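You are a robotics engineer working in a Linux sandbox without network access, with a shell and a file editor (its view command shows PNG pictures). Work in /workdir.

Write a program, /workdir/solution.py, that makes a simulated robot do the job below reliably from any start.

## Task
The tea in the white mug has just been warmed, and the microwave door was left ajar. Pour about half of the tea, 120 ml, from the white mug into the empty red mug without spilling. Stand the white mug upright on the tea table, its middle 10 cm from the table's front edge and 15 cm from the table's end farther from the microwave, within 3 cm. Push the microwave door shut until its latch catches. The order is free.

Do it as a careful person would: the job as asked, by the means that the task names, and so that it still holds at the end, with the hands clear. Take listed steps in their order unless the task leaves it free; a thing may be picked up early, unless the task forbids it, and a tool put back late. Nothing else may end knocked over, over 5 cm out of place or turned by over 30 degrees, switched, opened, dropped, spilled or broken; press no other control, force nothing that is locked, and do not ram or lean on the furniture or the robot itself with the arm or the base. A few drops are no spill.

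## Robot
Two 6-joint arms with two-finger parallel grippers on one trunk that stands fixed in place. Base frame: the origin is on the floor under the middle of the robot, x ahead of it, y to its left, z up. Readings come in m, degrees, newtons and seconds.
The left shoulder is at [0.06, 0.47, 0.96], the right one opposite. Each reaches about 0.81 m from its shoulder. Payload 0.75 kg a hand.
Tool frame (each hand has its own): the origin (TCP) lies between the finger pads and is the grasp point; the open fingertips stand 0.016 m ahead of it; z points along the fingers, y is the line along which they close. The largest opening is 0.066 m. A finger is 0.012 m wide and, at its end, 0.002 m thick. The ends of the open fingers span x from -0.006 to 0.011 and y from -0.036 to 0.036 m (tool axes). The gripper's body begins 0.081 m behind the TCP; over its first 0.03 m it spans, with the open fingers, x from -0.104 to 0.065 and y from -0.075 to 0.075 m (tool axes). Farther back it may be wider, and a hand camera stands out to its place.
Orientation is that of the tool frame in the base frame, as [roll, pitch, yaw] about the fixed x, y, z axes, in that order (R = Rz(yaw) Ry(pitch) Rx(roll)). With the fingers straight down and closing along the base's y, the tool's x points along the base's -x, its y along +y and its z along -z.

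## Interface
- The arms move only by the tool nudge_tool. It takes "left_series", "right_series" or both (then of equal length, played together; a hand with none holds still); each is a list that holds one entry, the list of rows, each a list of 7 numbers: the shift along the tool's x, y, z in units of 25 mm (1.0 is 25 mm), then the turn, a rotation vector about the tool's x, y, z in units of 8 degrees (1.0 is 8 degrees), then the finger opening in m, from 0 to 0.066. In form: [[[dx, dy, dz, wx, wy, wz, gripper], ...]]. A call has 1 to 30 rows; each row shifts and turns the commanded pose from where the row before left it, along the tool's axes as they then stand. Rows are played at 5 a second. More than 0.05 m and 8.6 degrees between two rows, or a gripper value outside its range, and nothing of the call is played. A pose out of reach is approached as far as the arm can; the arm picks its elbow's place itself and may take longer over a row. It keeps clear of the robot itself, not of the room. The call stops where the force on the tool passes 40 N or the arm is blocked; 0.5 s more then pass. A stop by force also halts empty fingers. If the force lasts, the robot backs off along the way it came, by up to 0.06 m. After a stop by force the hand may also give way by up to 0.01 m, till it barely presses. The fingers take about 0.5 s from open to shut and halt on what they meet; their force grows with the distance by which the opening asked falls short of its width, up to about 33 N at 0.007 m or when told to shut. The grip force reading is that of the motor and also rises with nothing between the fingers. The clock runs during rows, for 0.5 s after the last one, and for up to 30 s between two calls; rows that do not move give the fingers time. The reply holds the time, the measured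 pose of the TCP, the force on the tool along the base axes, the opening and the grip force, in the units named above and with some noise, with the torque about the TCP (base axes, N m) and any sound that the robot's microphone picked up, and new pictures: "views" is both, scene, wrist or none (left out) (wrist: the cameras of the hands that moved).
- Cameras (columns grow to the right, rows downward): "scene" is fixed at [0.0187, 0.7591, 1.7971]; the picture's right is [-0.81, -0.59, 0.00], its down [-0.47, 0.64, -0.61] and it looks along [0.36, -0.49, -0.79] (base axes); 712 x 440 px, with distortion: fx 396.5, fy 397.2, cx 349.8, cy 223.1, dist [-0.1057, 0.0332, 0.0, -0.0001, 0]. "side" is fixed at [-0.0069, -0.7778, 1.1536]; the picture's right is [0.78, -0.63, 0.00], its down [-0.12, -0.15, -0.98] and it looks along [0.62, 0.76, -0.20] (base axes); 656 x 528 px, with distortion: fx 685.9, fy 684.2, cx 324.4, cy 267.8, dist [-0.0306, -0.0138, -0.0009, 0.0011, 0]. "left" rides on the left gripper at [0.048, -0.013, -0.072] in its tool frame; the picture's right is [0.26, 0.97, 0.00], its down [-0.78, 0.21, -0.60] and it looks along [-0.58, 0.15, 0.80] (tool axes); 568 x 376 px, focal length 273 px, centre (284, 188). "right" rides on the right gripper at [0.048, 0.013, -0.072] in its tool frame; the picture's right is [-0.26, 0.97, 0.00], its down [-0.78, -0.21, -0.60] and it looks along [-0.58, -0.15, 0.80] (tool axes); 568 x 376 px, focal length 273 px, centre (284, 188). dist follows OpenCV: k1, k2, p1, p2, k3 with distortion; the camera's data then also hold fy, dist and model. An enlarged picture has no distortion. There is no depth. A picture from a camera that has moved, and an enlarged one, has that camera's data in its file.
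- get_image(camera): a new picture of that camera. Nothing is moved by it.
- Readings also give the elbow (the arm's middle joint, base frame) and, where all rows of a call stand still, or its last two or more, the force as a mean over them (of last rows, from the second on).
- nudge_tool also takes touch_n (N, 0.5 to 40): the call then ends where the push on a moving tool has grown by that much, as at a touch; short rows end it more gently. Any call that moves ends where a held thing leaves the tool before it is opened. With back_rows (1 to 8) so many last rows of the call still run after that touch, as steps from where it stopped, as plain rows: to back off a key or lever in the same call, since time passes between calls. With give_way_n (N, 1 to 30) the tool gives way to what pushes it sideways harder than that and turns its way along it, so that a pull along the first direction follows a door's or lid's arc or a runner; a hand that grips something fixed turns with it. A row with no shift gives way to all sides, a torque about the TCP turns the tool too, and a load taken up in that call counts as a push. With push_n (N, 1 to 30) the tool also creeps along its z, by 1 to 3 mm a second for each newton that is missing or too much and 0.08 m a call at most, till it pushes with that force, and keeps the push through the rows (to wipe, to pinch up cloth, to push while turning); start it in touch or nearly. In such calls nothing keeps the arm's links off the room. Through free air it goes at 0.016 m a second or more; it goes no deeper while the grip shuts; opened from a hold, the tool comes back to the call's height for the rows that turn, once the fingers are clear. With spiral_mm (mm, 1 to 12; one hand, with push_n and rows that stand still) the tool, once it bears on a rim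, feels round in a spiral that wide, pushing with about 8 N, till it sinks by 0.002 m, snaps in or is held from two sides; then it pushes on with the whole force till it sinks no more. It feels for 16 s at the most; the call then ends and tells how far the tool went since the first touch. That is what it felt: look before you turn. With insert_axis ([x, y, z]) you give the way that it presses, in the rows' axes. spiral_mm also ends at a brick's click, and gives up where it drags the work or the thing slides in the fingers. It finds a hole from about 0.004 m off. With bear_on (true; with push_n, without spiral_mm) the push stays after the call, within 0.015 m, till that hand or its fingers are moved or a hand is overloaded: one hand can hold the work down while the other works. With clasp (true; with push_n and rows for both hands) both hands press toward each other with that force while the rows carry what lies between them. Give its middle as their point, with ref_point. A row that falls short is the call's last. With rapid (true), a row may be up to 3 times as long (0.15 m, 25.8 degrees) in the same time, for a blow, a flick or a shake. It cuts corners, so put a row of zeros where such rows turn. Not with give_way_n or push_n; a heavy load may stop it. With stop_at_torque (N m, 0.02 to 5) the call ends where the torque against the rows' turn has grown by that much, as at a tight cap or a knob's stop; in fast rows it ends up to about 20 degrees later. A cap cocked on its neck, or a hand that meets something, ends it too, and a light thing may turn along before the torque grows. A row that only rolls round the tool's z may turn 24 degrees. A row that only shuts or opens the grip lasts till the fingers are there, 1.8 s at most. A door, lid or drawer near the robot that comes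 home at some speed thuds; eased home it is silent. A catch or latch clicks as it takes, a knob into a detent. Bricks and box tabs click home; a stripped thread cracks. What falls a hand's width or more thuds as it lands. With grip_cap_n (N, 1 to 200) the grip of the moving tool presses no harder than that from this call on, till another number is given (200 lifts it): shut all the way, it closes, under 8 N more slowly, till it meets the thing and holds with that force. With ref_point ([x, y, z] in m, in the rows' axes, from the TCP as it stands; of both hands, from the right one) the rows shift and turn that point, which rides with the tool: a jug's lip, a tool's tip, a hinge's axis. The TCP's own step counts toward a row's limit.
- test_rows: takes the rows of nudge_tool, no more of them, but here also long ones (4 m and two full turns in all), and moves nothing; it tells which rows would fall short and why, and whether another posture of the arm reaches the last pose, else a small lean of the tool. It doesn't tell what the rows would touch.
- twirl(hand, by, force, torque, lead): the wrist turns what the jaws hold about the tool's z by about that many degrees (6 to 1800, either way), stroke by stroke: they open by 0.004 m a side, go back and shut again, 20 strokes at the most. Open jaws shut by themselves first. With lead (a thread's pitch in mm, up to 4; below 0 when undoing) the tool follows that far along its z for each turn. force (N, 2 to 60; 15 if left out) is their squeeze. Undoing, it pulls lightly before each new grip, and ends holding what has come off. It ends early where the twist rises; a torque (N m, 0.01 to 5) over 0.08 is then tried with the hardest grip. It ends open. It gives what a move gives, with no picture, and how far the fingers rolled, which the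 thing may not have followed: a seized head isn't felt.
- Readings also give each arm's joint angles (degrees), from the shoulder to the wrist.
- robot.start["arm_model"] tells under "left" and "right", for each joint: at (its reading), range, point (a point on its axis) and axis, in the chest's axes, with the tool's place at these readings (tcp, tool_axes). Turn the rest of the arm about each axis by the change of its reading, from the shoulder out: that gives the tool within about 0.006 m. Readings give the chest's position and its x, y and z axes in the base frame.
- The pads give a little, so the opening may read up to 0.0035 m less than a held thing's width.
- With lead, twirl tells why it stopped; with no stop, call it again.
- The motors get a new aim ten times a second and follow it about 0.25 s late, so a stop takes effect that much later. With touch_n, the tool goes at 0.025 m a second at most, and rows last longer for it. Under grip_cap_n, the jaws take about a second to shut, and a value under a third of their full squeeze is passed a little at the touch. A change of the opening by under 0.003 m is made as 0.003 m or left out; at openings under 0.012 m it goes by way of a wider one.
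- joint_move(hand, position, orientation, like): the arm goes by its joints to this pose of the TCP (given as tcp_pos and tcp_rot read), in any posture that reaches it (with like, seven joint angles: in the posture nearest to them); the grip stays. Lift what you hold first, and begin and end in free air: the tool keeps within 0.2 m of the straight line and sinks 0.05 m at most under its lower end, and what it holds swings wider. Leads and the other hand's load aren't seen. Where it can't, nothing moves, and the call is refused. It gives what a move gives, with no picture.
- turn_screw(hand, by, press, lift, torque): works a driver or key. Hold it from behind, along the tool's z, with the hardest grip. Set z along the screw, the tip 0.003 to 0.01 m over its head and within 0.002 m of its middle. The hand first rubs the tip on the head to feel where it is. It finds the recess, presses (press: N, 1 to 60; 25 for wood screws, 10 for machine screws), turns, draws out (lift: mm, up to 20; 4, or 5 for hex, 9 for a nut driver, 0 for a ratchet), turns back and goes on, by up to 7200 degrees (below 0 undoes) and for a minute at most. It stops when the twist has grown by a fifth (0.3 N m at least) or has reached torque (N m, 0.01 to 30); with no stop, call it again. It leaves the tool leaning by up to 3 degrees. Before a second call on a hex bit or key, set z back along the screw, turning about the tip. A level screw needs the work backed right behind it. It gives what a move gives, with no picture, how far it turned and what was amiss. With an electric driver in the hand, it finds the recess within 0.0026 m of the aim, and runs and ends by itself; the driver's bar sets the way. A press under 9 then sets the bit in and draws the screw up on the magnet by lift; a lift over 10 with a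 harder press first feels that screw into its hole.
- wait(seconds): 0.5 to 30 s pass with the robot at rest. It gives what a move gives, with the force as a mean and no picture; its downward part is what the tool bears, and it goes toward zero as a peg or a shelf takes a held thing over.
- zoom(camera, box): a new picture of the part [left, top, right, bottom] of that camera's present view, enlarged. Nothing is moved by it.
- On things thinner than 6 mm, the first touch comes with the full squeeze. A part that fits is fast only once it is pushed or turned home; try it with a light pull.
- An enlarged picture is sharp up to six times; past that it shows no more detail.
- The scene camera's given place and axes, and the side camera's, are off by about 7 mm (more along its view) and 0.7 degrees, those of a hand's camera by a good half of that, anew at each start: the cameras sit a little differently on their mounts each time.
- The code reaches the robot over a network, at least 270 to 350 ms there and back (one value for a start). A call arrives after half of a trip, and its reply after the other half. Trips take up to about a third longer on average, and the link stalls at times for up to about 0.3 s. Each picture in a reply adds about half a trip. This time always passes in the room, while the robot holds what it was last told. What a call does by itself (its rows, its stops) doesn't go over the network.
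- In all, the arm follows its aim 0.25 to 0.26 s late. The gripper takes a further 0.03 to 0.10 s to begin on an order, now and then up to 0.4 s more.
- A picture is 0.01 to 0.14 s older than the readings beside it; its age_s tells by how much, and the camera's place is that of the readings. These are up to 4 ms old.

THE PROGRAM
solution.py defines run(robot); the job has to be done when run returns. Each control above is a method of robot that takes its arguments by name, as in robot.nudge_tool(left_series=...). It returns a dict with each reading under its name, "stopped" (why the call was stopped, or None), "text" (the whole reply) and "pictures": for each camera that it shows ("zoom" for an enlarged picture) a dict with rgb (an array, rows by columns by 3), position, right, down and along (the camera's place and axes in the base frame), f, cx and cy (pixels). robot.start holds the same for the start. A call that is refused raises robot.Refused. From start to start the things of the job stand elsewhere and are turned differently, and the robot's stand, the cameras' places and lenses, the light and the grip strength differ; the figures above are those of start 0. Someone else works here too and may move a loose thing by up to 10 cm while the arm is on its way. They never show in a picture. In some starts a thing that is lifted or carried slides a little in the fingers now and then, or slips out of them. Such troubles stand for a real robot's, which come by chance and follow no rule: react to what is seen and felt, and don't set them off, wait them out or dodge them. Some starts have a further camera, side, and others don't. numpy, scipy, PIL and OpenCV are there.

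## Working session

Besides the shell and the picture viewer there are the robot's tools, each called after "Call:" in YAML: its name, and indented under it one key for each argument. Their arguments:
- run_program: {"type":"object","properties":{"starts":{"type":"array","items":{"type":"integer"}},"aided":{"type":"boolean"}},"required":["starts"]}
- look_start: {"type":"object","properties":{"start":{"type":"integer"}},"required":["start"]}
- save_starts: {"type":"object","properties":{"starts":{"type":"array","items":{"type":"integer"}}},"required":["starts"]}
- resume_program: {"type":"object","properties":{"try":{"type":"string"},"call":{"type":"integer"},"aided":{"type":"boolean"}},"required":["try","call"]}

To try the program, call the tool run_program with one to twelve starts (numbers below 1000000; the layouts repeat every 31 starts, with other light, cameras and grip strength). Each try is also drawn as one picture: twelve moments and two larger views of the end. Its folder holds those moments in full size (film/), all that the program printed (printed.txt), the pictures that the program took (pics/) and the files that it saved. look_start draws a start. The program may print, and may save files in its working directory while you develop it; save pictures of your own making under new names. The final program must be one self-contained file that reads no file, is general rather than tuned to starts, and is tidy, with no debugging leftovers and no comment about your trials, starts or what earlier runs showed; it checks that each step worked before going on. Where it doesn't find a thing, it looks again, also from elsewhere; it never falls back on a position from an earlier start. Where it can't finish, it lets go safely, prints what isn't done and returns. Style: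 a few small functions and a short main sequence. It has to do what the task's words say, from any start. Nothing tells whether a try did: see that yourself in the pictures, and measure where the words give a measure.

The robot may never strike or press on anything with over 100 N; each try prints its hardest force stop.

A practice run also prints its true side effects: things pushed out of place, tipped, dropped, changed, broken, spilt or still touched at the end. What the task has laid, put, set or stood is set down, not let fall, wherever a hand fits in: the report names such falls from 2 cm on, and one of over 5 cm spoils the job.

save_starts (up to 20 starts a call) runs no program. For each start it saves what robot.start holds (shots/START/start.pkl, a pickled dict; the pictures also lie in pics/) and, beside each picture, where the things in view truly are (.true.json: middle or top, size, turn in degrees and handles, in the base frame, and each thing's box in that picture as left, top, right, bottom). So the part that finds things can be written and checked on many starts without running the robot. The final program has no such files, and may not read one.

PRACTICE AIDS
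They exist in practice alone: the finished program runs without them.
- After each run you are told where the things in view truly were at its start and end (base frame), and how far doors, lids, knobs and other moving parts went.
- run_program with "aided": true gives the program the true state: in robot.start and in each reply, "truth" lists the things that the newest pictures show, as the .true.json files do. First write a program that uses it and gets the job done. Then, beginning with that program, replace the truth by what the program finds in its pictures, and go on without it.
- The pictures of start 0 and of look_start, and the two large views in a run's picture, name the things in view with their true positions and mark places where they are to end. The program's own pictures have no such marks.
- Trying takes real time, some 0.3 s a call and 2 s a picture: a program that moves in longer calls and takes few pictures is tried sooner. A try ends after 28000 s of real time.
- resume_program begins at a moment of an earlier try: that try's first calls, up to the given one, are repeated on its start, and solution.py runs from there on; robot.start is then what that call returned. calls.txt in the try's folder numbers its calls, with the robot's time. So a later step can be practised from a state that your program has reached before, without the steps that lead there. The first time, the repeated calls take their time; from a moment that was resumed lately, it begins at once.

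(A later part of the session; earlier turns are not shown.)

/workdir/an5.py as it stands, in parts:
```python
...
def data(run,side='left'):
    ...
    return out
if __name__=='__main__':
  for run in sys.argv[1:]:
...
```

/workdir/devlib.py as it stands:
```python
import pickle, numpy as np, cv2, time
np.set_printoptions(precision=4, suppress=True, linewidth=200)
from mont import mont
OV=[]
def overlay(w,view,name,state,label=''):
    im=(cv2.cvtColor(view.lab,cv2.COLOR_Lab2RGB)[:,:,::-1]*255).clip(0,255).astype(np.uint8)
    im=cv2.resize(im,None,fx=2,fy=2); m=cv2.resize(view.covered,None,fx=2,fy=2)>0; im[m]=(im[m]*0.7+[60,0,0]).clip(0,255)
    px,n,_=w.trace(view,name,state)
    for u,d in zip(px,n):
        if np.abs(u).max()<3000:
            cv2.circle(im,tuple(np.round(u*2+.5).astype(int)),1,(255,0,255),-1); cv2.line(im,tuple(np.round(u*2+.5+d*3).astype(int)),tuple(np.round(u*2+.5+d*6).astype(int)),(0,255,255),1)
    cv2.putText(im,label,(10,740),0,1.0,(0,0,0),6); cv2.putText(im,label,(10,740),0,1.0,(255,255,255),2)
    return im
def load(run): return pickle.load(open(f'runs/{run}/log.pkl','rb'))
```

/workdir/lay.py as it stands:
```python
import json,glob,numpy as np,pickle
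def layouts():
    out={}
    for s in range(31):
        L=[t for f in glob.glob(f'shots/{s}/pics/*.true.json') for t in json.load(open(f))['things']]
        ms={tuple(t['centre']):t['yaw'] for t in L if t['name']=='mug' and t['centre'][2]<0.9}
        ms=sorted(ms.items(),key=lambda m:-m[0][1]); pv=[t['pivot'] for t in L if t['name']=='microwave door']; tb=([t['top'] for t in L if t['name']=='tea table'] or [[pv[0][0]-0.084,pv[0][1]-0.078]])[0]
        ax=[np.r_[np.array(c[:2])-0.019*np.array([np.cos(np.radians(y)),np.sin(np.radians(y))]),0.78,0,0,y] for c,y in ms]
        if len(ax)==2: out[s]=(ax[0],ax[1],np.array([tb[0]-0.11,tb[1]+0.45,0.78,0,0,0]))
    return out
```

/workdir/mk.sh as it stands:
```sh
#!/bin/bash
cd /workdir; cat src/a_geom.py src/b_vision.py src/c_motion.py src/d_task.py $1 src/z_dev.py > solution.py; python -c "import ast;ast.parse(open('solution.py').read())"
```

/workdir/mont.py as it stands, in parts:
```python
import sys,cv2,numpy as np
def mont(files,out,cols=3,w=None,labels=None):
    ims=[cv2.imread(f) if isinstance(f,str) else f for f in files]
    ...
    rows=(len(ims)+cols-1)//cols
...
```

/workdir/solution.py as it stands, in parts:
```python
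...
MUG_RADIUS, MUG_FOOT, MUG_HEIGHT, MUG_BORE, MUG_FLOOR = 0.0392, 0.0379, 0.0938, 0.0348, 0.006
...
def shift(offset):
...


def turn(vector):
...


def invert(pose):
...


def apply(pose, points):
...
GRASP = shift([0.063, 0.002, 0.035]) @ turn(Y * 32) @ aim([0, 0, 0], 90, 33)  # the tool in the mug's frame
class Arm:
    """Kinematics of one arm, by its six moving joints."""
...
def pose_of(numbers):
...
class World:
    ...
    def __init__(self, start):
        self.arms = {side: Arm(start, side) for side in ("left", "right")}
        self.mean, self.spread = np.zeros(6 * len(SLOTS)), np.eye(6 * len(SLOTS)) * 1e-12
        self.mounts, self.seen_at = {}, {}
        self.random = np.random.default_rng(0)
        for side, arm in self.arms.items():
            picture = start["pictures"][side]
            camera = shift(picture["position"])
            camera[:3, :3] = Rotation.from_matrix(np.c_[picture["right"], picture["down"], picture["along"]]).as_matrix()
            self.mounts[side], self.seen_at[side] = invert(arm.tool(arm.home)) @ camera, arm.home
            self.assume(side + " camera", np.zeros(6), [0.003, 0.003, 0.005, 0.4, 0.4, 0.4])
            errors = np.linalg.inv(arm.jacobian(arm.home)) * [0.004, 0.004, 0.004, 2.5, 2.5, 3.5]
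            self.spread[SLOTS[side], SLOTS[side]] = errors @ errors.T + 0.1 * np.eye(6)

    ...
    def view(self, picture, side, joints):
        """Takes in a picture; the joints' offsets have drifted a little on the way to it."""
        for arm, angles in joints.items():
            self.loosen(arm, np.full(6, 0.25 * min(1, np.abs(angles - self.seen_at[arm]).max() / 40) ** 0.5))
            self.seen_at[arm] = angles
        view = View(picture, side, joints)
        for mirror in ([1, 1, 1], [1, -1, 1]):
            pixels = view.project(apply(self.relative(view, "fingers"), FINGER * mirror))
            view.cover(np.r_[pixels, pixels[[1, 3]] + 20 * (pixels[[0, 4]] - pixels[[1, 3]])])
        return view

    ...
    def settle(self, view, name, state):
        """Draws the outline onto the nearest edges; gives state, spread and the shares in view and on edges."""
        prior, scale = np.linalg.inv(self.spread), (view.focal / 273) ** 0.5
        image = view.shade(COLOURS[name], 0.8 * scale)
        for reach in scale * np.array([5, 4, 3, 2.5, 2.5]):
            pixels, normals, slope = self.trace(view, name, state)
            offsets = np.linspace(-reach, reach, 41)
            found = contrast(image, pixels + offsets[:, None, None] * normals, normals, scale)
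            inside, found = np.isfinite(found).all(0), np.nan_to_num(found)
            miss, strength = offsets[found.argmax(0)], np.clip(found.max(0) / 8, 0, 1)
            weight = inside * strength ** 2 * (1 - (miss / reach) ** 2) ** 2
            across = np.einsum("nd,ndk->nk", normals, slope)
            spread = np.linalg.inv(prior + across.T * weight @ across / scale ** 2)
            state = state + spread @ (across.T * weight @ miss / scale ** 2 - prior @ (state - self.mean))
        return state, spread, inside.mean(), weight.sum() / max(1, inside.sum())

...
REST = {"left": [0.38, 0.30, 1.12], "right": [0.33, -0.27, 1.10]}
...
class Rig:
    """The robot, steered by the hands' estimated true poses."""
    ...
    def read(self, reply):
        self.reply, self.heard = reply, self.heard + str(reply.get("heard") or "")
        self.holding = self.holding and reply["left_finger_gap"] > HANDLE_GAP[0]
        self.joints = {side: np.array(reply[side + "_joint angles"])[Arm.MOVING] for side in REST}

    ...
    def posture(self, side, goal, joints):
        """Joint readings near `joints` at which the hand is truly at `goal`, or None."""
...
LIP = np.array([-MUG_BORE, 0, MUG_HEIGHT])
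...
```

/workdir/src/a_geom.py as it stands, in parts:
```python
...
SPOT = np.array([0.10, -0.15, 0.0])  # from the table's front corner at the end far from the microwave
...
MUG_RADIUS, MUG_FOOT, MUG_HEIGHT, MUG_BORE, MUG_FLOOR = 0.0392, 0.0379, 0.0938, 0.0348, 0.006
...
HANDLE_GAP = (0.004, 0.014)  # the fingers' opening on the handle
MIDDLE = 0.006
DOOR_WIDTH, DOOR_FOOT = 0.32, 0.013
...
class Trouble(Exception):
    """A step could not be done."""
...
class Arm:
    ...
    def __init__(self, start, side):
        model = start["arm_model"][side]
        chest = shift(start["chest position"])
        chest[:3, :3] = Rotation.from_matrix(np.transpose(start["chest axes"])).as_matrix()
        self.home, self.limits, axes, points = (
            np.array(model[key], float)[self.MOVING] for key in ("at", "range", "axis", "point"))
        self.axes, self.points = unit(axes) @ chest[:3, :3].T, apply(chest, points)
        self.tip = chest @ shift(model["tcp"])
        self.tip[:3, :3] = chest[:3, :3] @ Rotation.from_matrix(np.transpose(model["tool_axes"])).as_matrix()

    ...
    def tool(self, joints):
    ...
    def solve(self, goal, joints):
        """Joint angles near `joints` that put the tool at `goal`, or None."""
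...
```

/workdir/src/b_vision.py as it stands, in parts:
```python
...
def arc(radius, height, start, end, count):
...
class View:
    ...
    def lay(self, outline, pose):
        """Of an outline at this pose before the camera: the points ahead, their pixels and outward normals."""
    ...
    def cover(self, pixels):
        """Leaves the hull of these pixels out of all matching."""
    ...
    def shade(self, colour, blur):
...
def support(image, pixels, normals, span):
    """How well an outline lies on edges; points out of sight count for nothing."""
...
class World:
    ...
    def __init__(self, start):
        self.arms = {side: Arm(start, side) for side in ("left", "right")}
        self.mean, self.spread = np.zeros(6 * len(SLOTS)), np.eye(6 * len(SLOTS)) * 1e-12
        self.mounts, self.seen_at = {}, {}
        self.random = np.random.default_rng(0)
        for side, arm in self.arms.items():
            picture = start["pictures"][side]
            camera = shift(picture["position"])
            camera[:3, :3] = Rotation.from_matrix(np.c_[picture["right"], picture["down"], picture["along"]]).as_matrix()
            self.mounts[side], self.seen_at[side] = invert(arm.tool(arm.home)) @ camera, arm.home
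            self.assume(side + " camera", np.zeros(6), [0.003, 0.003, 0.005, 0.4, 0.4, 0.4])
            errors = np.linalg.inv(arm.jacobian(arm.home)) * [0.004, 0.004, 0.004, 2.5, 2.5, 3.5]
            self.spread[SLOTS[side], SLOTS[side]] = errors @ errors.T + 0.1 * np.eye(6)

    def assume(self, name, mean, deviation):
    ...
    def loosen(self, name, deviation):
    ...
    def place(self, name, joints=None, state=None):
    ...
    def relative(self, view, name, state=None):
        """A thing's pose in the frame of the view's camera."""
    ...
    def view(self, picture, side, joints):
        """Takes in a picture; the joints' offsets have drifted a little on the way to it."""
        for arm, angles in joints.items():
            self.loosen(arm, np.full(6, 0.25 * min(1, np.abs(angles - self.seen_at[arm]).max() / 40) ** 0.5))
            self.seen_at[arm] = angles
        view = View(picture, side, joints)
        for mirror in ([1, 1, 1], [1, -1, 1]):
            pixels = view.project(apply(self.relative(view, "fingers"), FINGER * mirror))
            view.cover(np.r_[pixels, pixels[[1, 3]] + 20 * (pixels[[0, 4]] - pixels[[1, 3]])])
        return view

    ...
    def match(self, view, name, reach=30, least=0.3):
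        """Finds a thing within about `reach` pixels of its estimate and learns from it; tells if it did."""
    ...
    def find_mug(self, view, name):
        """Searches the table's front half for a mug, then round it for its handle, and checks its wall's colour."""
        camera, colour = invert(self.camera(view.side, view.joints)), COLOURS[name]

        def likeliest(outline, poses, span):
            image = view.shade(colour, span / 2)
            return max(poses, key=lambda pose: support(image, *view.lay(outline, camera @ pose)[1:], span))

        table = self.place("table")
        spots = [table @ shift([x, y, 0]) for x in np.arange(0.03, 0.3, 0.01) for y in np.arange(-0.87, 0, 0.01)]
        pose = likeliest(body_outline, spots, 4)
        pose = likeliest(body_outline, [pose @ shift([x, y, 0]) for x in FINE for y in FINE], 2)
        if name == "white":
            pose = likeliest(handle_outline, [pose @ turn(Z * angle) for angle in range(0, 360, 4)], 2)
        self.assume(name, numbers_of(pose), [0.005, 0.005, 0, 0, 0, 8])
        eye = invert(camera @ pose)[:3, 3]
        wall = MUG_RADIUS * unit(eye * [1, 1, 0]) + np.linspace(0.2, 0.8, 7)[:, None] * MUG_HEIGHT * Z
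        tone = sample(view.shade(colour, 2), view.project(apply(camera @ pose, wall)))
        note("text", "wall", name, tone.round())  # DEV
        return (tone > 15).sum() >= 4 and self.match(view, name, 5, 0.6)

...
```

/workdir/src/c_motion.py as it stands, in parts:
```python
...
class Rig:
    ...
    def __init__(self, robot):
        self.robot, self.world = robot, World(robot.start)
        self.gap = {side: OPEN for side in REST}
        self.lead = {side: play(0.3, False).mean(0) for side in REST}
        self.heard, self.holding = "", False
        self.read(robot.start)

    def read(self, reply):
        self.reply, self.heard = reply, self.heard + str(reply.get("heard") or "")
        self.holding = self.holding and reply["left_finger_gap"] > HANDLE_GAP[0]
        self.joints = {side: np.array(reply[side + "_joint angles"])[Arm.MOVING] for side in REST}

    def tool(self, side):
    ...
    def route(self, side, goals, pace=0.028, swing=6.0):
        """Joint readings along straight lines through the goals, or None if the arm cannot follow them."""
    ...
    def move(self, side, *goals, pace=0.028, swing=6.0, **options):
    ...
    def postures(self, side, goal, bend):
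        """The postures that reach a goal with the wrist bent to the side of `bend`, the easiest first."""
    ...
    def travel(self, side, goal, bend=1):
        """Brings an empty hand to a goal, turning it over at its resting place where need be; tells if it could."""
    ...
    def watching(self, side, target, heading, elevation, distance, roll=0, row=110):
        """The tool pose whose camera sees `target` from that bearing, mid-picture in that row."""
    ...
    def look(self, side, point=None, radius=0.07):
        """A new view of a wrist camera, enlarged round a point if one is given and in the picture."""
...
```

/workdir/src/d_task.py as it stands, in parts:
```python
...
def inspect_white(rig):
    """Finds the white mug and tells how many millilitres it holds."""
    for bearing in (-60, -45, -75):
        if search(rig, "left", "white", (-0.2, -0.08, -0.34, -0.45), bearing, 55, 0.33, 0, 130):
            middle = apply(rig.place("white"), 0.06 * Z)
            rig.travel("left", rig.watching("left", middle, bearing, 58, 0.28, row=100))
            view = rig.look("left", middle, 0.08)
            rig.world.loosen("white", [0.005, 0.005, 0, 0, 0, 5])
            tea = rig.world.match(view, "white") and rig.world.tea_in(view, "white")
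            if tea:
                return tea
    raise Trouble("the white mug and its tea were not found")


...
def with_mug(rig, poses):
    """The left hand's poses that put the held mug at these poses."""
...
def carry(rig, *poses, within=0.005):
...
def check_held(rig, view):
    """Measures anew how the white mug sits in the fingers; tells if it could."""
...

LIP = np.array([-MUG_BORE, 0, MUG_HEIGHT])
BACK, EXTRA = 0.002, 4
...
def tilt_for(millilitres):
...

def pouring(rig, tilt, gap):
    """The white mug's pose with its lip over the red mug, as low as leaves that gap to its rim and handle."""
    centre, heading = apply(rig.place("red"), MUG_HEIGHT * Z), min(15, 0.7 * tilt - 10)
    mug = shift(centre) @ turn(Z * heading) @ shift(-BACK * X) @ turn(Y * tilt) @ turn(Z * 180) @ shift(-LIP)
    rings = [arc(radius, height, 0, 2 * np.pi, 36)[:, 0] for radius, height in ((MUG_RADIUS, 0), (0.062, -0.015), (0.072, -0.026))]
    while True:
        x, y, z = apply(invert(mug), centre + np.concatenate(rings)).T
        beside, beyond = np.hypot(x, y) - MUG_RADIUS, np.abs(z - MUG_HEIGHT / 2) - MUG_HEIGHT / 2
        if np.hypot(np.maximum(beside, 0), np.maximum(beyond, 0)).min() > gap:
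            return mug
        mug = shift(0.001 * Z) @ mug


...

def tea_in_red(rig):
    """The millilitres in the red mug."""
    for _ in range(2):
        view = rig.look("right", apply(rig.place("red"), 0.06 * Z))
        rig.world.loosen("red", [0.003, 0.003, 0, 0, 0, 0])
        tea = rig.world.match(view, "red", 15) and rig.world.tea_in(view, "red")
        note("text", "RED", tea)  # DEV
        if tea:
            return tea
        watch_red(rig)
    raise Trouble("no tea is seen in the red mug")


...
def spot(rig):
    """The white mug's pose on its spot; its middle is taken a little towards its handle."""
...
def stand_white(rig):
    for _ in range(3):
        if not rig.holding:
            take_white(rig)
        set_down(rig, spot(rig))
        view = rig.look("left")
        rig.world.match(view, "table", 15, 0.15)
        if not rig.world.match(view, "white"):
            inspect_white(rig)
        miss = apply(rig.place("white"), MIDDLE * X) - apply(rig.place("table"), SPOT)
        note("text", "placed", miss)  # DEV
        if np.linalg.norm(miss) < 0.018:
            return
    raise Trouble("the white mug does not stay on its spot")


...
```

```bash
cd /workdir; cat > an7.py <<'E'
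from an5 import *
D=[]
for run in sorted(glob.glob('runs/009*')+glob.glob('runs/010*')):
    for d in data(run[5:]):
        J=d['J'].copy(); J[:3]*=57.3; D.append((J,d['Q'][-1]-d['q'],np.array(d['F']),d['hold'],run))
pickle.dump(D,open('v/forces.pkl','wb'))
def models(J):
    P=J[:3]
    yield 'pos3',np.c_[np.linalg.inv(P[:,:3].T),np.zeros((3,3))]
    yield 'pos6',np.linalg.pinv(P.T)
    for l in (0.02,0.05): yield f'pos6d{l}',np.linalg.solve(P@P.T+l*l*np.eye(3),P)
    yield 'full',np.linalg.inv(J.T)[:3]
    for l in (0.02,0.05,0.1): yield f'fulld{l}',np.linalg.solve(J@J.T+l*l*np.eye(6),J)[:3]
    for l in (0.02,0.05): yield f'pos3d{l}',np.c_[np.linalg.solve(P[:,:3]@P[:,:3].T+l*l*np.eye(3),P[:,:3]),np.zeros((3,3))]
names=[n for n,_ in models(D[0][0])]
for k,n in enumerate(names):
    A=[];b=[]
    for J,lead,F,h,run in D:
        M=list(models(J))[k][1]; A.append(np.c_[M*lead,M[:,1:3],(M*J[2])[:,1:3]]); b.append(F)
    A=np.concatenate(A);b=np.concatenate(b); x=np.linalg.lstsq(A,b,rcond=None)[0]; print(n,np.std(b-A@x).round(2),x.round(2))
E
OMP_NUM_THREADS=1 python an7.py
```

```text
pos3 3.56 [ 0.11 -2.28 -2.71  0.   -0.   -0.   -1.62 -0.14  0.15 -0.66]
pos6 3.6 [   0.52   -2.75   -4.61   -3.38   -1.21 1148.45   -1.17   -0.25    2.38    3.47]
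pos6d0.02 3.6 [   0.52   -2.77   -4.65   -3.4    -1.22 1151.7    -1.18   -0.25    2.43    3.54]
pos6d0.05 3.6 [   0.48   -2.87   -4.88   -3.48   -1.26 1167.45   -1.19   -0.26    2.68    3.88]
full 3.16 [-2.   -2.37 -2.32  0.28  0.14  0.25 -0.38  0.43  4.17  2.81]
fulld0.02 3.14 [-1.98 -2.4  -2.4   0.28  0.09  0.26 -0.42  0.4   4.13  2.76]
fulld0.05 3.11 [-1.86 -2.52 -2.79  0.23 -0.12  0.28 -0.61  0.27  3.89  2.55]
fulld0.1 3.21 [-1.65 -2.87 -3.95  0.1  -0.63  0.33 -1.14  0.01  3.19  2.22]
pos3d0.02 3.56 [ 0.11 -2.3  -2.75  0.   -0.    0.   -1.61 -0.14  0.23 -0.6 ]
pos3d0.05 3.56 [ 0.06 -2.41 -2.96  0.    0.   -0.   -1.57 -0.13  0.6  -0.29]
```

```bash
cd /workdir; cat > t15.py <<'E'
from devlib import *
from lay import layouts
exec(open('solution.py').read().split('# ---------------- development')[0])
class R: start=pickle.load(open('shots/0/start.pkl','rb'))
rig=Rig(R); w=rig.world
L=layouts()
def hold(yaw): return invert(invert(GRASP)@shift(GRASP[:3,3])@pose_of(np.array([0,0,0,2,-4,yaw]))@shift(-GRASP[:3,3]))
def mugpose(Rd,h,t,phi,z): return shift(apply(Rd,MUG_HEIGHT*Z)+z*Z)@turn(Z*h)@turn(Y*t)@turn(Z*180)@shift(-LIP)@turn(Z*phi)
W,Rd,T=map(pose_of,L[5]); q0=np.array([50,50,50,-130,-45,140.])
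for yaw in (0,14):
  for t,z in ((70,.03),(45,.065)):
    print('yaw',yaw,'tilt',t)
    for h in (-30,-15,0,15,30,45,60):
        o=''
        for phi in (-45,-30,-15,0,15,30,45):
            q=rig.posture('left',mugpose(Rd,h,t,phi,z)@hold(yaw),q0)
            o+='       --      ' if q is None else f'  e{q[2]:3.0f}{q[3]:5.0f}{q[4]:4.0f}'
        print(f'{h:4d}',o)
E
OMP_NUM_THREADS=1 python t15.py
```

```text
yaw 0 tilt 70
 -30        --             --             --             --             --             --             --      
 -15        --             --             --             --             --             --             --      
   0        --             --        e 29 -104 -74       --             --             --             --      
  15   e 50  -72 -75  e 55  -81 -63  e 52  -98 -53  e 36 -123 -53       --             --             --      
  30   e 64  -57 -62  e 66  -66 -46  e 59  -90 -34  e 42 -132 -37       --             --             --      
  45   e 68  -37 -50  e 67  -42 -32  e 58  -82 -15       --             --             --             --      
  60   e 65  -11 -41  e 61   -1 -22  e 49  -65   5       --             --             --             --      
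yaw 0 tilt 45
 -30        --             --             --             --        e 14 -137 -86       --             --      
 -15        --             --        e 32 -114 -81  e 41 -125 -70  e 38 -141 -65       --             --      
   0        --        e 47 -101 -73  e 54 -110 -60  e 52 -127 -51  e 40 -151 -53       --             --      
  15   e 54  -87 -68  e 62  -92 -53  e 62 -107 -40  e 53 -138 -36       --             --             --      
  30   e 65  -74 -51  e 67  -81 -34  e 61 -114 -22       --             --             --             --      
  45   e 68  -54 -35  e 64  -62 -16       --             --             --             --             --      
  60   e 63  -20 -22  e 53 -111   6       --             --             --             --             --      
yaw 14 tilt 70
 -30        --             --             --             --             --             --             --      
 -15        --             --             --             --             --             --             --      
   0        --             --             --             --             --             --             --      
  15        --        e 45  -73 -72  e 49  -84 -60  e 43 -103 -53       --             --             --      
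  30   e 50  -55 -72  e 59  -59 -58  e 59  -70 -44  e 51  -98 -33       --             --             --      
  45   e 58  -40 -62  e 63  -39 -46  e 61  -48 -28  e 50 -104 -15       --             --             --      
  60   e 57  -20 -53  e 60  -12 -37  e 54   -1 -16       --             --             --             --      
yaw 14 tilt 45
 -30        --             --             --             --             --             --             --      
 -15        --             --             --        e 26 -115 -80  e 34 -127 -70  e 27 -144 -68       --      
   0        --             --        e 43 -102 -71  e 48 -113 -59  e 44 -131 -52  e 25 -154 -59       --      
  15        --        e 50  -88 -66  e 57  -95 -51  e 55 -113 -40  e 43 -144 -39       --             --      
  30   e 52  -75 -64  e 61  -76 -48  e 61  -86 -32  e 53 -125 -23       --             --             --      
  45   e 60  -60 -49  e 62  -58 -32  e 57  -79 -13       --             --             --             --      
  60   e 59  -38 -35  e 56  -23 -17  e 43  -56   7       --             --             --             --      
```

```bash
cd /workdir; grep -E "^\[(2[7-9]|3[0-9]|40)\] (match|wall)" runs/010_start42/notes.txt | cut -c1-110| sed 's/  */ /g'; python mont.py v/m1.png 3 560 runs/010_start42/ov0{09,11,13,15}.jpg runs/010_start51/ov013.jpg runs/010_start62/ov037.jpg
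```

```text
[28] match 8 table 0.70 0.22 [ 0.4963 0.5008 0.78 0. 0. -1.396 ] 
[28] wall red [-10. -10. -9. -9. -8. 2. 29.]
[30] match 9 table 0.90 0.24 [ 0.4971 0.5026 0.78 0. 0. -0.6028] 
[30] wall red [40. 41. 42. 43. 44. 45. 45.]
[30] match 10 red 1.00 0.35 [0.6592 0.2052 0.78 0. 0. 0.0336] 
[32] match 11 table 0.67 0.54 [0.4988 0.5006 0.78 0. 0. 1.1324] 
[32] wall red [25. 30. 32. 33. 35. 36. 37.]
[32] match 12 red 1.00 0.33 [0.6223 0.1094 0.78 0. 0. 0.8149] 
[34] match 13 table 0.44 0.01 [ 0.4931 0.4987 0.78 0. 0. -1.1939] 
[34] wall red [40. 42. 44. 46. 47. 48. 48.]
[34] match 14 red 1.00 0.28 [0.7473 0.1714 0.78 0. 0. 0.2843] 
[36] match 15 table 0.50 0.11 [ 0.5027 0.4909 0.78 0. 0. -2.9857] 
[36] wall red [40. 40. 42. 43. 44. 44. 45.]
[36] match 16 red 1.00 0.37 [ 0.7851 0.2493 0.78 0. 0. -0.3067] 
[38] match 17 table 0.86 0.97 [0.4901 0.5084 0.78 0. 0. 2.2609] 
[38] wall red [57. 58. 56. 59. 58. 53. 49.]
[38] match 18 red 1.00 0.67 [0.5916 0.0281 0.78 0. 0. 2.1881] 
[40] match 19 table 0.80 0.97 [0.4926 0.5109 0.78 0. 0. 1.4597] 
[40] match 20 red 1.00 0.66 [0.5899 0.0277 0.78 0. 0. 3.9217] 
```

View /workdir/v/m1.png

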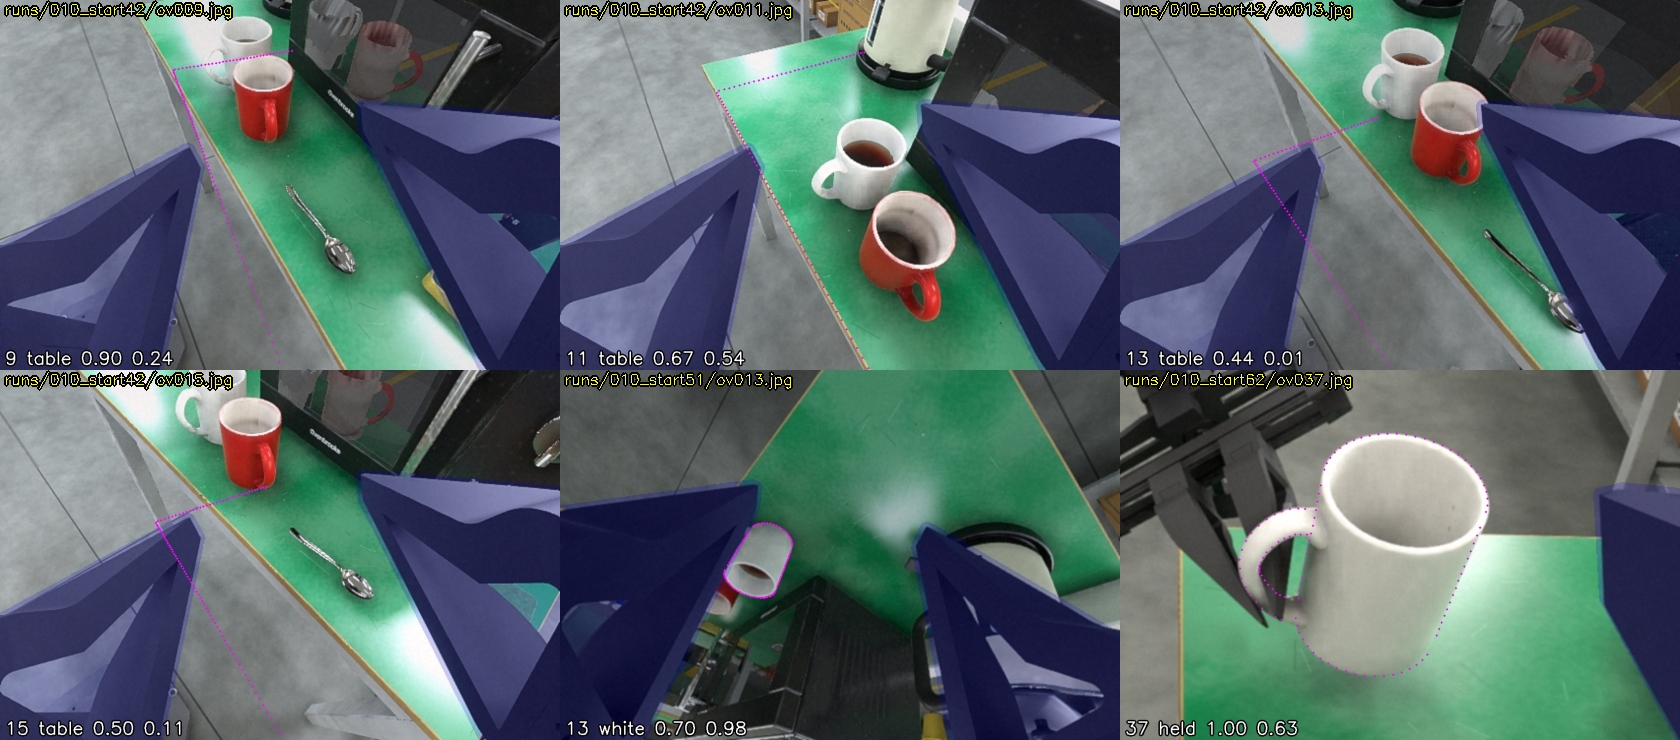

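```bash
cd /workdir; cat > replay.py <<'E'
from devlib import *
import sys,os
class Done(Exception): pass
class Fake:
    class Refused(Exception): pass
    def __init__(s,run,upto=999): s.start,s.log=load(run); s.i=0; s.upto=upto
    def __getattr__(s,name):
        def call(**kw):
            if s.i>=min(len(s.log),s.upto) or s.log[s.i][0]!=name: raise Done
            s.i+=1; return s.log[s.i-1][2]
        return call
def replay(run,note,upto=999,src=None):
    g={'note':note,'say':print}; exec(open(src or f'runs/{run}/solution.py').read().split('# ---------------- development')[0],g); f=Fake(run,upto); g['F']=f; note.g=g
    try: g['run'](f)
    except Done: pass
    return g
if __name__=='__main__':
  for run in sys.argv[3:]:
    side=sys.argv[1]; print(run)
    def note(kind,*a):
        if kind=='match' and (a[1].side==side):
            name,view,iv,oe,w,st=a; S=note.g['SLOTS']; print(note.g['F'].i,name,f'{iv:.2f} {oe:.2f}',st[S[side]].round(1),np.sqrt(np.diag(w.spread))[S[side]].round(1),(st[S[side+' camera']]*[1e3,1e3,1e3,1,1,1]).round(1),(st[S['table']][[0,1,5]]*[1e3,1e3,1]).round(1),'q',view.joints[side].round())
    replay(run,note,int(sys.argv[2]))
E
OMP_NUM_THREADS=1 python replay.py right 41 010_start42 009_start42 | sed 's/  */ /g'
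```

```text
010_start42
0 fingers 1.00 0.97 [0. 0. 0. 0. 0. 0.] [1.3 2.4 3.6 2.6 3.6 3.6] [ 2.3 1.2 -4.2 -0.1 -0.3 0.1] [480. 450. 0.] q [ 60. 15. 59. 0. 107. 60.]
6 table 0.46 0.90 [ 0. -0.2 0.2 -0.1 -0.3 0.1] [1.4 2.4 3.6 2.6 3.6 3.6] [ 2.3 1.2 -4.2 -0.1 -0.3 0.1] [493.7 501.3 -0.2] q [36. 26. 59. 3. 86. 19.]
6 door 0.65 0.90 [ 0.1 -0.2 0.2 -0.3 -0.3 0.2] [1.3 2.1 3.4 2.5 3.2 1.8] [ 2.3 1.2 -4.2 -0.1 -0.3 0.1] [494.1 501.2 -0.1] q [36. 26. 59. 3. 86. 19.]
26 table 0.45 0.98 [ -0.7 5.5 -10.8 0.7 8.9 0.5] [1.1 1.9 3.1 1.8 2.8 1.5] [ 2.2 1.2 -4.2 -0.1 -0.3 0.1] [490.9 502.2 -0.3] q [35. 26. 59. 3. 86. 19.]
26 door 0.73 0.73 [ -0.7 5.3 -10.6 0.7 8.6 0.4] [0.8 1.3 1.4 0.6 1.5 1.4] [ 2.2 1.2 -4.2 -0.1 -0.3 0.1] [491. 502.3 -0.2] q [35. 26. 59. 3. 86. 19.]
28 table 0.70 0.22 [ 0.5 5.3 -10.7 0.2 9.4 2.7] [0.8 0.8 1. 0.6 0.9 1.2] [ 2.3 1.1 -4.2 -0.2 -0.3 0.1] [496.3 500.8 -1.4] q [ 33. 13. 106. 109. 24. 42.]
30 table 0.90 0.24 [ 1.2 4.9 -9.2 -1.3 7.6 2.1] [0.8 0.8 1.1 0.6 0.9 1.2] [ 2.5 0.9 -4.2 -0.3 -0.4 0.1] [497.1 502.6 -0.6] q [ 16. 4. 121. 103. 40. 41.]
30 red 1.00 0.35 [ -0.6 6. -10.5 1.3 8.3 1.7] [0.8 0.8 1.1 0.6 0.9 1.2] [ 2.2 1.2 -4.2 -0.1 -0.2 0.1] [497.4 498.4 -1.1] q [ 16. 4. 121. 103. 40. 41.]
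32 table 0.67 0.54 [ 1.2 4.8 -6.5 0.2 1.8 0.6] [0.8 0.9 1.1 0.7 0.9 1.3] [ 2.4 0.9 -4.2 -0.3 -0.3 0.1] [498.8 500.6 1.1] q [ 45. 26. 86. 106. 11. 52.]
32 red 1.00 0.33 [ -0.1 6. -10.8 -0.2 7.9 -0.8] [0.8 0.9 1.1 0.7 0.9 1.3] [ 2.2 1.1 -4.2 -0.2 -0.2 0.1] [485.7 505.7 0.9] q [ 45. 26. 86. 106. 11. 52.]
34 table 0.44 0.01 [ -0.5 5.4 -12.6 1. 11.1 1.9] [0.9 0.9 1.1 0.7 1. 1.3] [ 2.1 1.3 -4.3 -0.1 -0.2 0.1] [493.1 498.7 -1.2] q [ 46. 9. 113. 167. 8. -7.]
34 red 1.00 0.28 [ -0.6 5.5 -10.7 0.2 8.1 -0.5] [0.9 0.9 1.1 0.7 1. 1.3] [ 2.3 1.2 -4.2 -0.2 -0.3 0.1] [488.5 504. 0.4] q [ 46. 9. 113. 167. 8. -7.]
36 table 0.50 0.11 [ 1.9 5.2 -13.7 0.9 12.6 5.8] [0.9 0.9 1.1 0.7 1. 1.3] [ 2.1 1.3 -4.3 -0.1 -0.2 0.1] [502.7 490.9 -3. ] q [ 30. -5. 132. 136. 19. 18.]
36 red 1.00 0.37 [ -0.7 5. -10.6 0.3 8.6 -0.3] [0.9 0.9 1.1 0.7 1. 1.3] [ 2.2 1.2 -4.2 -0.1 -0.3 0.1] [488.7 503.7 0.2] q [ 30. -5. 132. 136. 19. 18.]
38 table 0.86 0.97 [ 0.2 4.9 -4.2 -1.2 2.5 -1.1] [0.9 1. 1.2 0.8 1. 1.3] [ 2.5 0.8 -4.2 -0.4 -0.4 0.1] [490.1 508.4 2.3] q [24. 24. 89. 90. 45. 57.]
38 red 1.00 0.67 [ 0.2 2.9 -3.1 -2.3 2.1 0.1] [0.6 0.8 0.9 0.5 0.6 0.7] [ 2.6 0.3 -4.1 -0.7 -0.5 0.1] [490.7 512.4 1.8] q [24. 24. 89. 90. 45. 57.]
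40 table 0.80 0.97 [ 0.5 2.2 -2.6 -1.7 1.2 0.1] [0.5 0.5 0.7 0.5 0.6 0.6] [ 2.8 0.5 -4.1 -0.6 -0.6 0.1] [492.6 510.9 1.5] q [18. 30. 65. 83. 68. 71.]
40 red 1.00 0.66 [ 0.7 2.1 -2.4 -1.8 0.9 0.1] [0.4 0.5 0.7 0.4 0.5 0.5] [ 2.8 0.6 -4.1 -0.5 -0.6 0.1] [492.9 510. 1.4] q [18. 30. 65. 83. 68. 71.]
009_start42
0 fingers 1.00 0.97 [0. 0. 0. 0. 0. 0.] [1.3 2.4 3.6 2.6 3.6 3.6] [ 2.3 1.2 -4.2 -0.1 -0.3 0.1] [480. 450. 0.] q [ 60. 15. 59. 0. 107. 60.]
6 table 0.46 0.93 [ 0. -0.1 0.1 -0. -0.2 0.1] [1.4 2.4 3.6 2.6 3.6 3.6] [ 2.3 1.2 -4.2 -0.1 -0.3 0.1] [492.4 503.8 -0.1] q [36. 26. 59. 3. 86. 20.]
6 door 0.67 0.90 [-0. -0.3 0.4 0. -0.4 -0.1] [1.3 2.1 3.4 2.5 3.2 1.8] [ 2.3 1.2 -4.2 -0.1 -0.3 0.1] [492.8 503.6 -0.1] q [36. 26. 59. 3. 86. 20.]
27 table 0.45 0.95 [-0.1 3.4 -6.9 -0.3 5.8 0.8] [1.1 1.9 3.1 1.8 2.8 1.5] [ 2.2 1.2 -4.2 -0.1 -0.3 0.1] [491.3 503.7 -0.2] q [36. 25. 58. 3. 86. 19.]
27 door 0.75 0.77 [-0. 3.4 -7.1 -0.5 5.9 0.7] [0.8 1.3 1.7 0.8 1.6 1.3] [ 2.3 1.2 -4.2 -0.1 -0.3 0.1] [491.2 503.8 -0.1] q [36. 25. 58. 3. 86. 19.]
29 table 0.78 0.98 [ 1.1 0.4 -0.1 -2.1 -0.3 0.6] [0.8 0.9 1.4 0.7 1.1 1.3] [ 2.5 1.1 -4.2 -0.2 -0.4 0.1] [493.1 503. 0.7] q [ 33. 15. 102. 111. 26. 41.]
29 red 1.00 0.75 [ 1.1 0.5 -0.1 -2.1 -0.3 0.6] [0.4 0.8 0.9 0.3 0.4 0.4] [ 2.5 1.1 -4.2 -0.2 -0.4 0.1] [494.3 501.5 0.6] q [ 33. 15. 102. 111. 26. 41.]
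29 red 1.00 0.66 [ 1.1 0.4 -0.1 -2.1 -0.4 0.7] [0.4 0.5 0.7 0.3 0.4 0.4] [ 2.5 0.9 -4.2 -0.3 -0.4 0.1] [494.4 498.6 0.5] q [ 33. 15. 102. 111. 26. 41.]
31 table 0.80 0.97 [ 1.1 0.6 -0.4 -2.2 -0.1 0.4] [0.4 0.5 0.6 0.4 0.5 0.5] [ 2.6 0.7 -4.2 -0.4 -0.4 0.1] [494.5 499.6 0.6] q [17. 29. 67. 84. 70. 69.]
31 red 1.00 0.67 [ 1.2 0.4 -0.4 -2.5 -0.2 0.6] [0.4 0.4 0.6 0.3 0.4 0.4] [ 2.4 0.7 -4.2 -0.4 -0.4 0.1] [494.8 497.2 0.5] q [17. 29. 67. 84. 70. 69.]
```

```bash
cd /workdir; cat > ev1.py <<'E'
from replay import *
from lay import layouts
import glob
L=layouts()
drift,sig=float(sys.argv[1]),float(sys.argv[2])
out=[]
for run in sorted(glob.glob('runs/010*')+['runs/009_start%d'%s for s in (31,33,40,48)]):
    run=run[5:]; s=open(f'runs/{run}/solution.py').read()
    s=s.replace("0.25 * min(1, np.abs(angles - self.seen_at[arm]).max() / 40) ** 0.5))\n            self.seen_at[arm] = angles",f"{drift} * min(1, self.trav[arm] / 40) ** 0.5))\n            self.trav[arm] = 0")
    s=s.replace("        self.random = np","        self.trav = dict(left=0,right=0)\n        self.random = np")
    s=s.replace("        self.joints = {side: np.array(reply","        if hasattr(self,'joints'):\n            for side in REST: self.world.trav[side] += np.abs(np.array(reply[side + '_joint angles'])[Arm.MOVING]-self.joints[side]).max()\n        self.joints = {side: np.array(reply")
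    s=s.replace("/ scale ** 2",f"/ ({sig}*scale) ** 2")
    open(f'v/tmp{os.getpid()}.py','w').write(s)
    W,R,T=L[int(run.split('start')[1])%31]; rec={}; bad=[0]; big=[0]
    def note(kind,*a):
        if kind=='match':
            name,view,iv,oe,w,st=a; S=note.g['SLOTS']
            if oe<.55: bad[0]+= name!='held' or view.side=='right'; return
            big[0]=max(big[0],np.abs(st[:12]).max())
            if name=='held': rec.setdefault('held',st[S['held']].copy()); rec.setdefault('W',rec.get('w')); rec['T']=st[S['table']].copy(); rec['R']=st[S['red']].copy()
            if name=='white' and 'W' not in rec: rec['w']=st[S['white']].copy()
    g=replay(run,note,src=f'v/tmp{os.getpid()}.py')
    if 'T' in rec:
        e=np.r_[(rec['T']-T)[:2],(rec['W']-W)[:2],(rec['R']-R)[:2]]*1000; out.append(e)
        print(run,g['F'].i,'/',len(g['F'].log),'bad',bad[0],'big %.1f'%big[0],e.round())
    else: print(run,g['F'].i,'/',len(g['F'].log),'bad',bad[0],'big %.1f'%big[0])
print('rms',np.sqrt((np.array(out)**2).mean(0)).round(1))
E
(OMP_NUM_THREADS=1 python ev1.py 0.25 1 > v/a.txt & OMP_NUM_THREADS=1 python ev1.py 0.25 2 > v/b.txt; wait); cat v/a.txt v/b.txt
```

```text
009_start31 62 / 72 bad 0 big 5.9 [ 4. -6.  1. -7. -1.  4.]
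009_start33 48 / 80 bad 0 big 7.5
009_start40 81 / 99 bad 2 big 2.6 [ 6. -6.  5. -6.  1. -2.]
009_start48 15 / 76 bad 0 big 4.8
Not done: pouring the tea, because the left arm was stopped: stopped in row 6 (left hand): the force on the tool passed its limit at 40 N (the readings are from after the stop); the commanded pose is now the measured one.
009_start31 46 / 72 bad 0 big 5.6
009_start33 29 / 80 bad 0 big 7.1
009_start40 71 / 99 bad 2 big 2.1
009_start48 13 / 76 bad 0 big 3.6
Not done: pouring the tea, because the left arm was stopped: stopped in row 6 (left hand): the force on the tool passed its limit at 40 N (the readings are from after the stop); the commanded pose is now the measured one.Traceback (most recent call last):
  File "<string>", line 888, in run
  File "<string>", line 831, in serve
  File "<string>", line 809, in pour
  File "<string>", line 779, in tilt_to
  File "<string>", line 717, in carry
  File "<string>", line 514, in go
Trouble: the left arm was stopped: stopped in row 6 (left hand): the force on the tool passed its limit at 40 N (the readings are from after the stop); the commanded pose is now the measured one

During handling of the above exception, another exception occurred:

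Traceback (most recent call last):
  File "/workdir/ev1.py", line 22, in <module>
    g=replay(run,note,src=f'v/tmp{os.getpid()}.py')
  File "/workdir/replay.py", line 14, in replay
    try: g['run'](f)
         ~~~~~~~~^^^
  File "<string>", line 891, in run
NameError: name 'traceback' is not defined. Did you forget to import 'traceback'?
Traceback (most recent call last):
  File "<string>", line 888, in run
  File "<string>", line 831, in serve
  File "<string>", line 809, in pour
  File "<string>", line 779, in tilt_to
  File "<string>", line 717, in carry
  File "<string>", line 514, in go
Trouble: the left arm was stopped: stopped in row 6 (left hand): the force on the tool passed its limit at 40 N (the readings are from after the stop); the commanded pose is now the measured one

During handling of the above exception, another exception occurred:

Traceback (most recent call last):
  File "/workdir/ev1.py", line 22, in <module>
    g=replay(run,note,src=f'v/tmp{os.getpid()}.py')
  File "/workdir/replay.py", line 14, in replay
    try: g['run'](f)
         ~~~~~~~~^^^
  File "<string>", line 891, in run
NameError: name 'traceback' is not defined. Did you forget to import 'traceback'?
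```

```bash
cd /workdir; python - <<'E'
p='src/b_vision.py'; s=open(p).read()
s=s.replace("self.mounts, self.seen_at = {}, {}","self.mounts, self.travelled = {}, {}")
s=s.replace("self.mounts[side], self.seen_at[side] = invert(arm.tool(arm.home)) @ camera, arm.home","self.mounts[side], self.travelled[side] = invert(arm.tool(arm.home)) @ camera, 0")
s=s.replace('''        for arm, angles in joints.items():
            self.loosen(arm, np.full(6, 0.25 * min(1, np.abs(angles - self.seen_at[arm]).max() / 40) ** 0.5))
            self.seen_at[arm] = angles
''','''        for arm, degrees in self.travelled.items():
            self.loosen(arm, np.full(6, 0.25 * min(1, degrees / 40) ** 0.5))
            self.travelled[arm] = 0
''')
s=s.replace('''            pose = likeliest(handle_outline, [pose @ turn(Z * angle) for angle in range(0, 360, 4)], 2)
''','''            pose = likeliest(handle_outline, [pose @ turn(Z * angle) for angle in range(0, 360, 4)], 2)
            handle = support(view.shade(colour, 1), *view.lay(handle_outline, camera @ pose)[1:], 2)
            note("text", "handle", handle)  # DEV
            if handle < 6:
                return False
''')
open(p,'w').write(s)

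p='src/c_motion.py'; s=open(p).read()
s=s.replace('''        self.heard, self.holding = "", False
''','''        self.joints = {side: arm.home for side, arm in self.world.arms.items()}
        self.heard, self.holding = "", False
''')
s=s.replace('''        self.joints = {side: np.array(reply[side + "_joint angles"])[Arm.MOVING] for side in REST}
''','''        before, self.joints = self.joints, {side: np.array(reply[side + "_joint angles"])[Arm.MOVING] for side in REST}
        for side in REST:
            self.world.travelled[side] += np.abs(self.joints[side] - before[side]).max()
''')
open(p,'w').write(s)

p='src/a_geom.py'; s=open(p).read()
s=s.replace("MIDDLE = 0.006","MIDDLE = 0.008")
s=s.replace('''        self.axes, self.points = unit''','''        self.limits[2, 0] = 37  # with a straighter elbow the joints' friction reads as a large force
        self.axes, self.points = unit''')
open(p,'w').write(s)

p='src/d_task.py'; s=open(p).read()
s=s.replace('''            rig.travel("left", rig.watching("left", middle, bearing, 58, 0.28, row=100))
''','''            for elevation, distance, row in ((58, 0.28, 100), (48, 0.3, 110), (42, 0.34, 120)):
                if rig.travel("left", rig.watching("left", middle, bearing, elevation, distance, 0, row)):
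                    break
''')
a=s.index("def pouring("); b=s.index("def tea_in_red")
s=s[:a]+'''def pouring(rig, way, tilt, gap):
    """The white mug's pose with its lip over the red mug, as low as leaves that gap to its rim and handle.

    A way is the heading of the stream and the angle round the rim from opposite the handle to the lip.
    """
    centre, heading = apply(rig.place("red"), MUG_HEIGHT * Z), way[0] + min(0, 0.7 * tilt - 25)
    mug = shift(centre) @ turn(Z * heading) @ shift(-BACK * X) @ turn(Y * tilt) @ shift(-LIP) @ turn(Z * (180 - way[1]))
    rings = [arc(radius, height, 0, 2 * np.pi, 36)[:, 0] for radius, height in ((MUG_RADIUS, 0), (0.062, -0.015), (0.072, -0.026))]
    while True:
        x, y, z = apply(invert(mug), centre + np.concatenate(rings)).T
        beside, beyond = np.hypot(x, y) - MUG_RADIUS, np.abs(z - MUG_HEIGHT / 2) - MUG_HEIGHT / 2
        if np.hypot(np.maximum(beside, 0), np.maximum(beyond, 0)).min() > gap:
            return mug
        mug = shift(0.001 * Z) @ mug


def choose_way(rig, peak):
    """The plainest way to pour that keeps the elbow and the wrist well bent."""
    def ease(way):
        path = rig.route("left", with_mug(rig, [pouring(rig, way, tilt, 0.02) for tilt in np.linspace(0, peak, 6)]))
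        note("text", "  way", way, path and (np.min(path, axis=0)[2].round(), np.max(path, axis=0)[4].round()))  # DEV
        return min(0, np.min(path, axis=0)[2] - 58, -15 - np.max(path, axis=0)[4]) if path else -np.inf

    return max(((15, 0), (20, 0), (8, 0), (25, 10), (18, 10), (30, 20), (24, 20), (38, 30), (45, 40), (0, 0)), key=ease)


def tilt_to(rig, way, tilt, gap):
    """Tilts the white mug slowly over the red one."""
    now = np.degrees(np.arccos(min(1, rig.place("held")[2, 2])))
    steps = np.linspace(now, tilt, 2 + int(abs(tilt - now) / 8))[1:]
    carry(rig, *(pouring(rig, way, step, gap) for step in steps), within=gap / 4)


def line_up(rig, way, tilt, gap):
    """Tilts the white mug and measures both mugs anew; tells if the red one is still in its place."""
    tilt_to(rig, way, tilt, gap)
    view = rig.look("right", apply(rig.place("held") + rig.place("red"), 0.05 * Z) / 2, 0.125)
    if not check_held(rig, view):
        raise Trouble("the white mug is not seen in the hand")
    view.cover(view.lay(body_outline, rig.world.relative(view, "held"))[1])
    rig.world.loosen("red", [0.003, 0.003, 0, 0, 0, 0])
    return rig.world.match(view, "red", 20)


def pour(rig, tea, rest):
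    """Tips the mug in one brisk stroke, since a trickle runs down its wall; tells if the red mug was there for it."""
    first, peak = tilt_for(tea) - 8, tilt_for(rest) + EXTRA
    way = choose_way(rig, peak)
    try:
        if not line_up(rig, way, 0, 0.03):
            return False
        way = choose_way(rig, peak)
        if not (line_up(rig, way, first, 0.026) and line_up(rig, way, first, 0.014)):
            return False
        rise = [pouring(rig, way, tilt, 0.01) for tilt in np.arange(peak, first, -3)[::-1]]
        dwell = [pouring(rig, way, peak, gap) for gap in np.linspace(0.01, 0.016, 8)]
        back = [pouring(rig, way, tilt, 0.022) for tilt in np.arange(peak - 6, first, -6)]
        note("text", "POUR", tea, first, peak, way, np.degrees(np.arccos(rig.place("held")[2, 2])))  # DEV
        rig.move("left", *with_mug(rig, rise + dwell + back), pace=0.04, swing=7)
        return True
    finally:
        tilt_to(rig, way, 0, 0.035)
        carry(rig, shift(0.125 * Z) @ spot(rig), within=0.02)


'''+s[b:]
s=s.replace("LIP = np.array([-MUG_BORE, 0, MUG_HEIGHT])","LIP = np.array([MUG_BORE, 0, MUG_HEIGHT])")
s=s.replace('''        view = rig.look("left")
        rig.world.match(view, "table", 15, 0.15)
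        if not rig.world.match(view, "white"):
''','''        rig.travel("left", rig.watching("left", apply(rig.place("table"), SPOT / 2), -20, 58, 0.36, 0, 110))
        view = rig.look("left")
        if not (rig.world.match(view, "table", 30, 0.15) and rig.world.match(view, "white", 40, 0.6)):
''')
open(p,'w').write(s)
E
./mk.sh; cat > t16.py <<'E'
from devlib import *
from lay import layouts
exec(open('solution.py').read().split('# ---------------- development')[0])
def note(*a): pass
class R: start=pickle.load(open('shots/0/start.pkl','rb'))
rig=Rig(R); w=rig.world; rig.holding=True
for s,(W,Rd,T) in layouts().items():
    w.assume('table',T,np.zeros(6)); o=''
    for yaw,d in ((0,(0,0)),(14,(0,0)),(7,(0,-.06)),(7,(0,-.1)),(7,(-.0,.1))):
        w.assume('red',Rd+np.r_[d,0,0,0,0],np.zeros(6)); w.assume('held',[0,0,0,2,-4,yaw],np.zeros(6))
        rig.joints['left']=rig.postures('left',shift(.125*Z)@pose_of(W)@GRASP,-1)[0]
        t=time.time(); way=choose_way(rig,70); t=time.time()-t
        path=rig.route("left", with_mug(rig, [pouring(rig, way, tilt, 0.02) for tilt in np.linspace(0, 70, 6)]))
        o+=f' | {way[0]:2d},{way[1]:2d} '+('   --   ' if not path else 'e%3.0f %4.0f'%(np.min(path,axis=0)[2],np.max(path,axis=0)[4]))
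    P=rig.postures('left',rig.watching("left", apply(rig.place("table"), SPOT / 2), -20, 58, 0.36, 0, 110),1)
    if s in(0,5,7,9,11,17,20,21,22,25,28): print(s,o,'%.1fs'%t,P[0].round() if P else None)
E
OMP_NUM_THREADS=1 python t16.py
```

```text
0  | 15, 0 e 92  -27 | 15, 0 e 94  -42 | 15, 0 e 83  -30 | 15, 0 e 74  -28 | 15, 0 e106  -44 0.3s [ -7. -12. 111.  11.  73. -31.]
5  | 30,20 e 62  -23 | 30,20 e 60  -31 | 15, 0    --    | 15, 0    --    | 15, 0 e 73  -31 0.3s [ 13. -11. 110.   7.  70. -11.]
7  | 15, 0 e 69  -22 | 15, 0 e 72  -36 | 25,10 e 64  -25 | 38,30 e 58  -26 | 15, 0 e 91  -35 0.3s [ 13. -11. 110.   7.  70. -11.]
9  | 15, 0 e 80  -43 | 15, 0 e 81  -58 | 15, 0 e 73  -45 | 15, 0 e 66  -42 | 15, 0 e 88  -60 0.3s [ -6.  -3. 101.  10.  73. -30.]
11  | 20, 0 e 58  -29 | 20, 0 e 62  -42 | 30,20 e 60  -39 | 38,30 e 49  -36 | 15, 0 e 75  -42 0.3s [ -6.  -3. 101.  10.  73. -30.]
17  | 20, 0 e 59  -25 | 15, 0 e 59  -44 | 30,20 e 60  -36 | 38,30 e 47  -32 | 15, 0 e 78  -43 0.3s [ 13. -11. 110.   7.  70. -11.]
20  | 30,20 e 64  -25 | 30,20 e 62  -29 | 38,30 e 43  -27 | 15, 0    --    | 15, 0 e 74  -29 0.3s [ 13. -11. 110.   7.  70. -11.]
21  | 15, 0 e 67  -34 | 15, 0 e 69  -47 | 25,10 e 66  -35 | 30,20 e 61  -36 | 15, 0 e 83  -48 0.3s [  3. -12. 111.   9.  71. -21.]
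22  | 15, 0 e 75  -28 | 15, 0 e 77  -41 | 15, 0 e 62  -33 | 25,10 e 62  -29 | 15, 0 e 92  -41 0.3s [  3. -12. 111.   9.  71. -21.]
25  | 20, 0 e 60  -35 | 20, 0 e 62  -49 | 30,20 e 64  -46 | 38,30 e 55  -44 | 15, 0 e 71  -56 0.3s [ -6.  -3. 101.  10.  73. -30.]
28  | 15, 0 e 61  -28 | 15, 0 e 64  -41 | 30,20 e 64  -33 | 38,30 e 52  -30 | 15, 0 e 84  -40 0.3s [  3. -12. 111.   9.  71. -21.]
```

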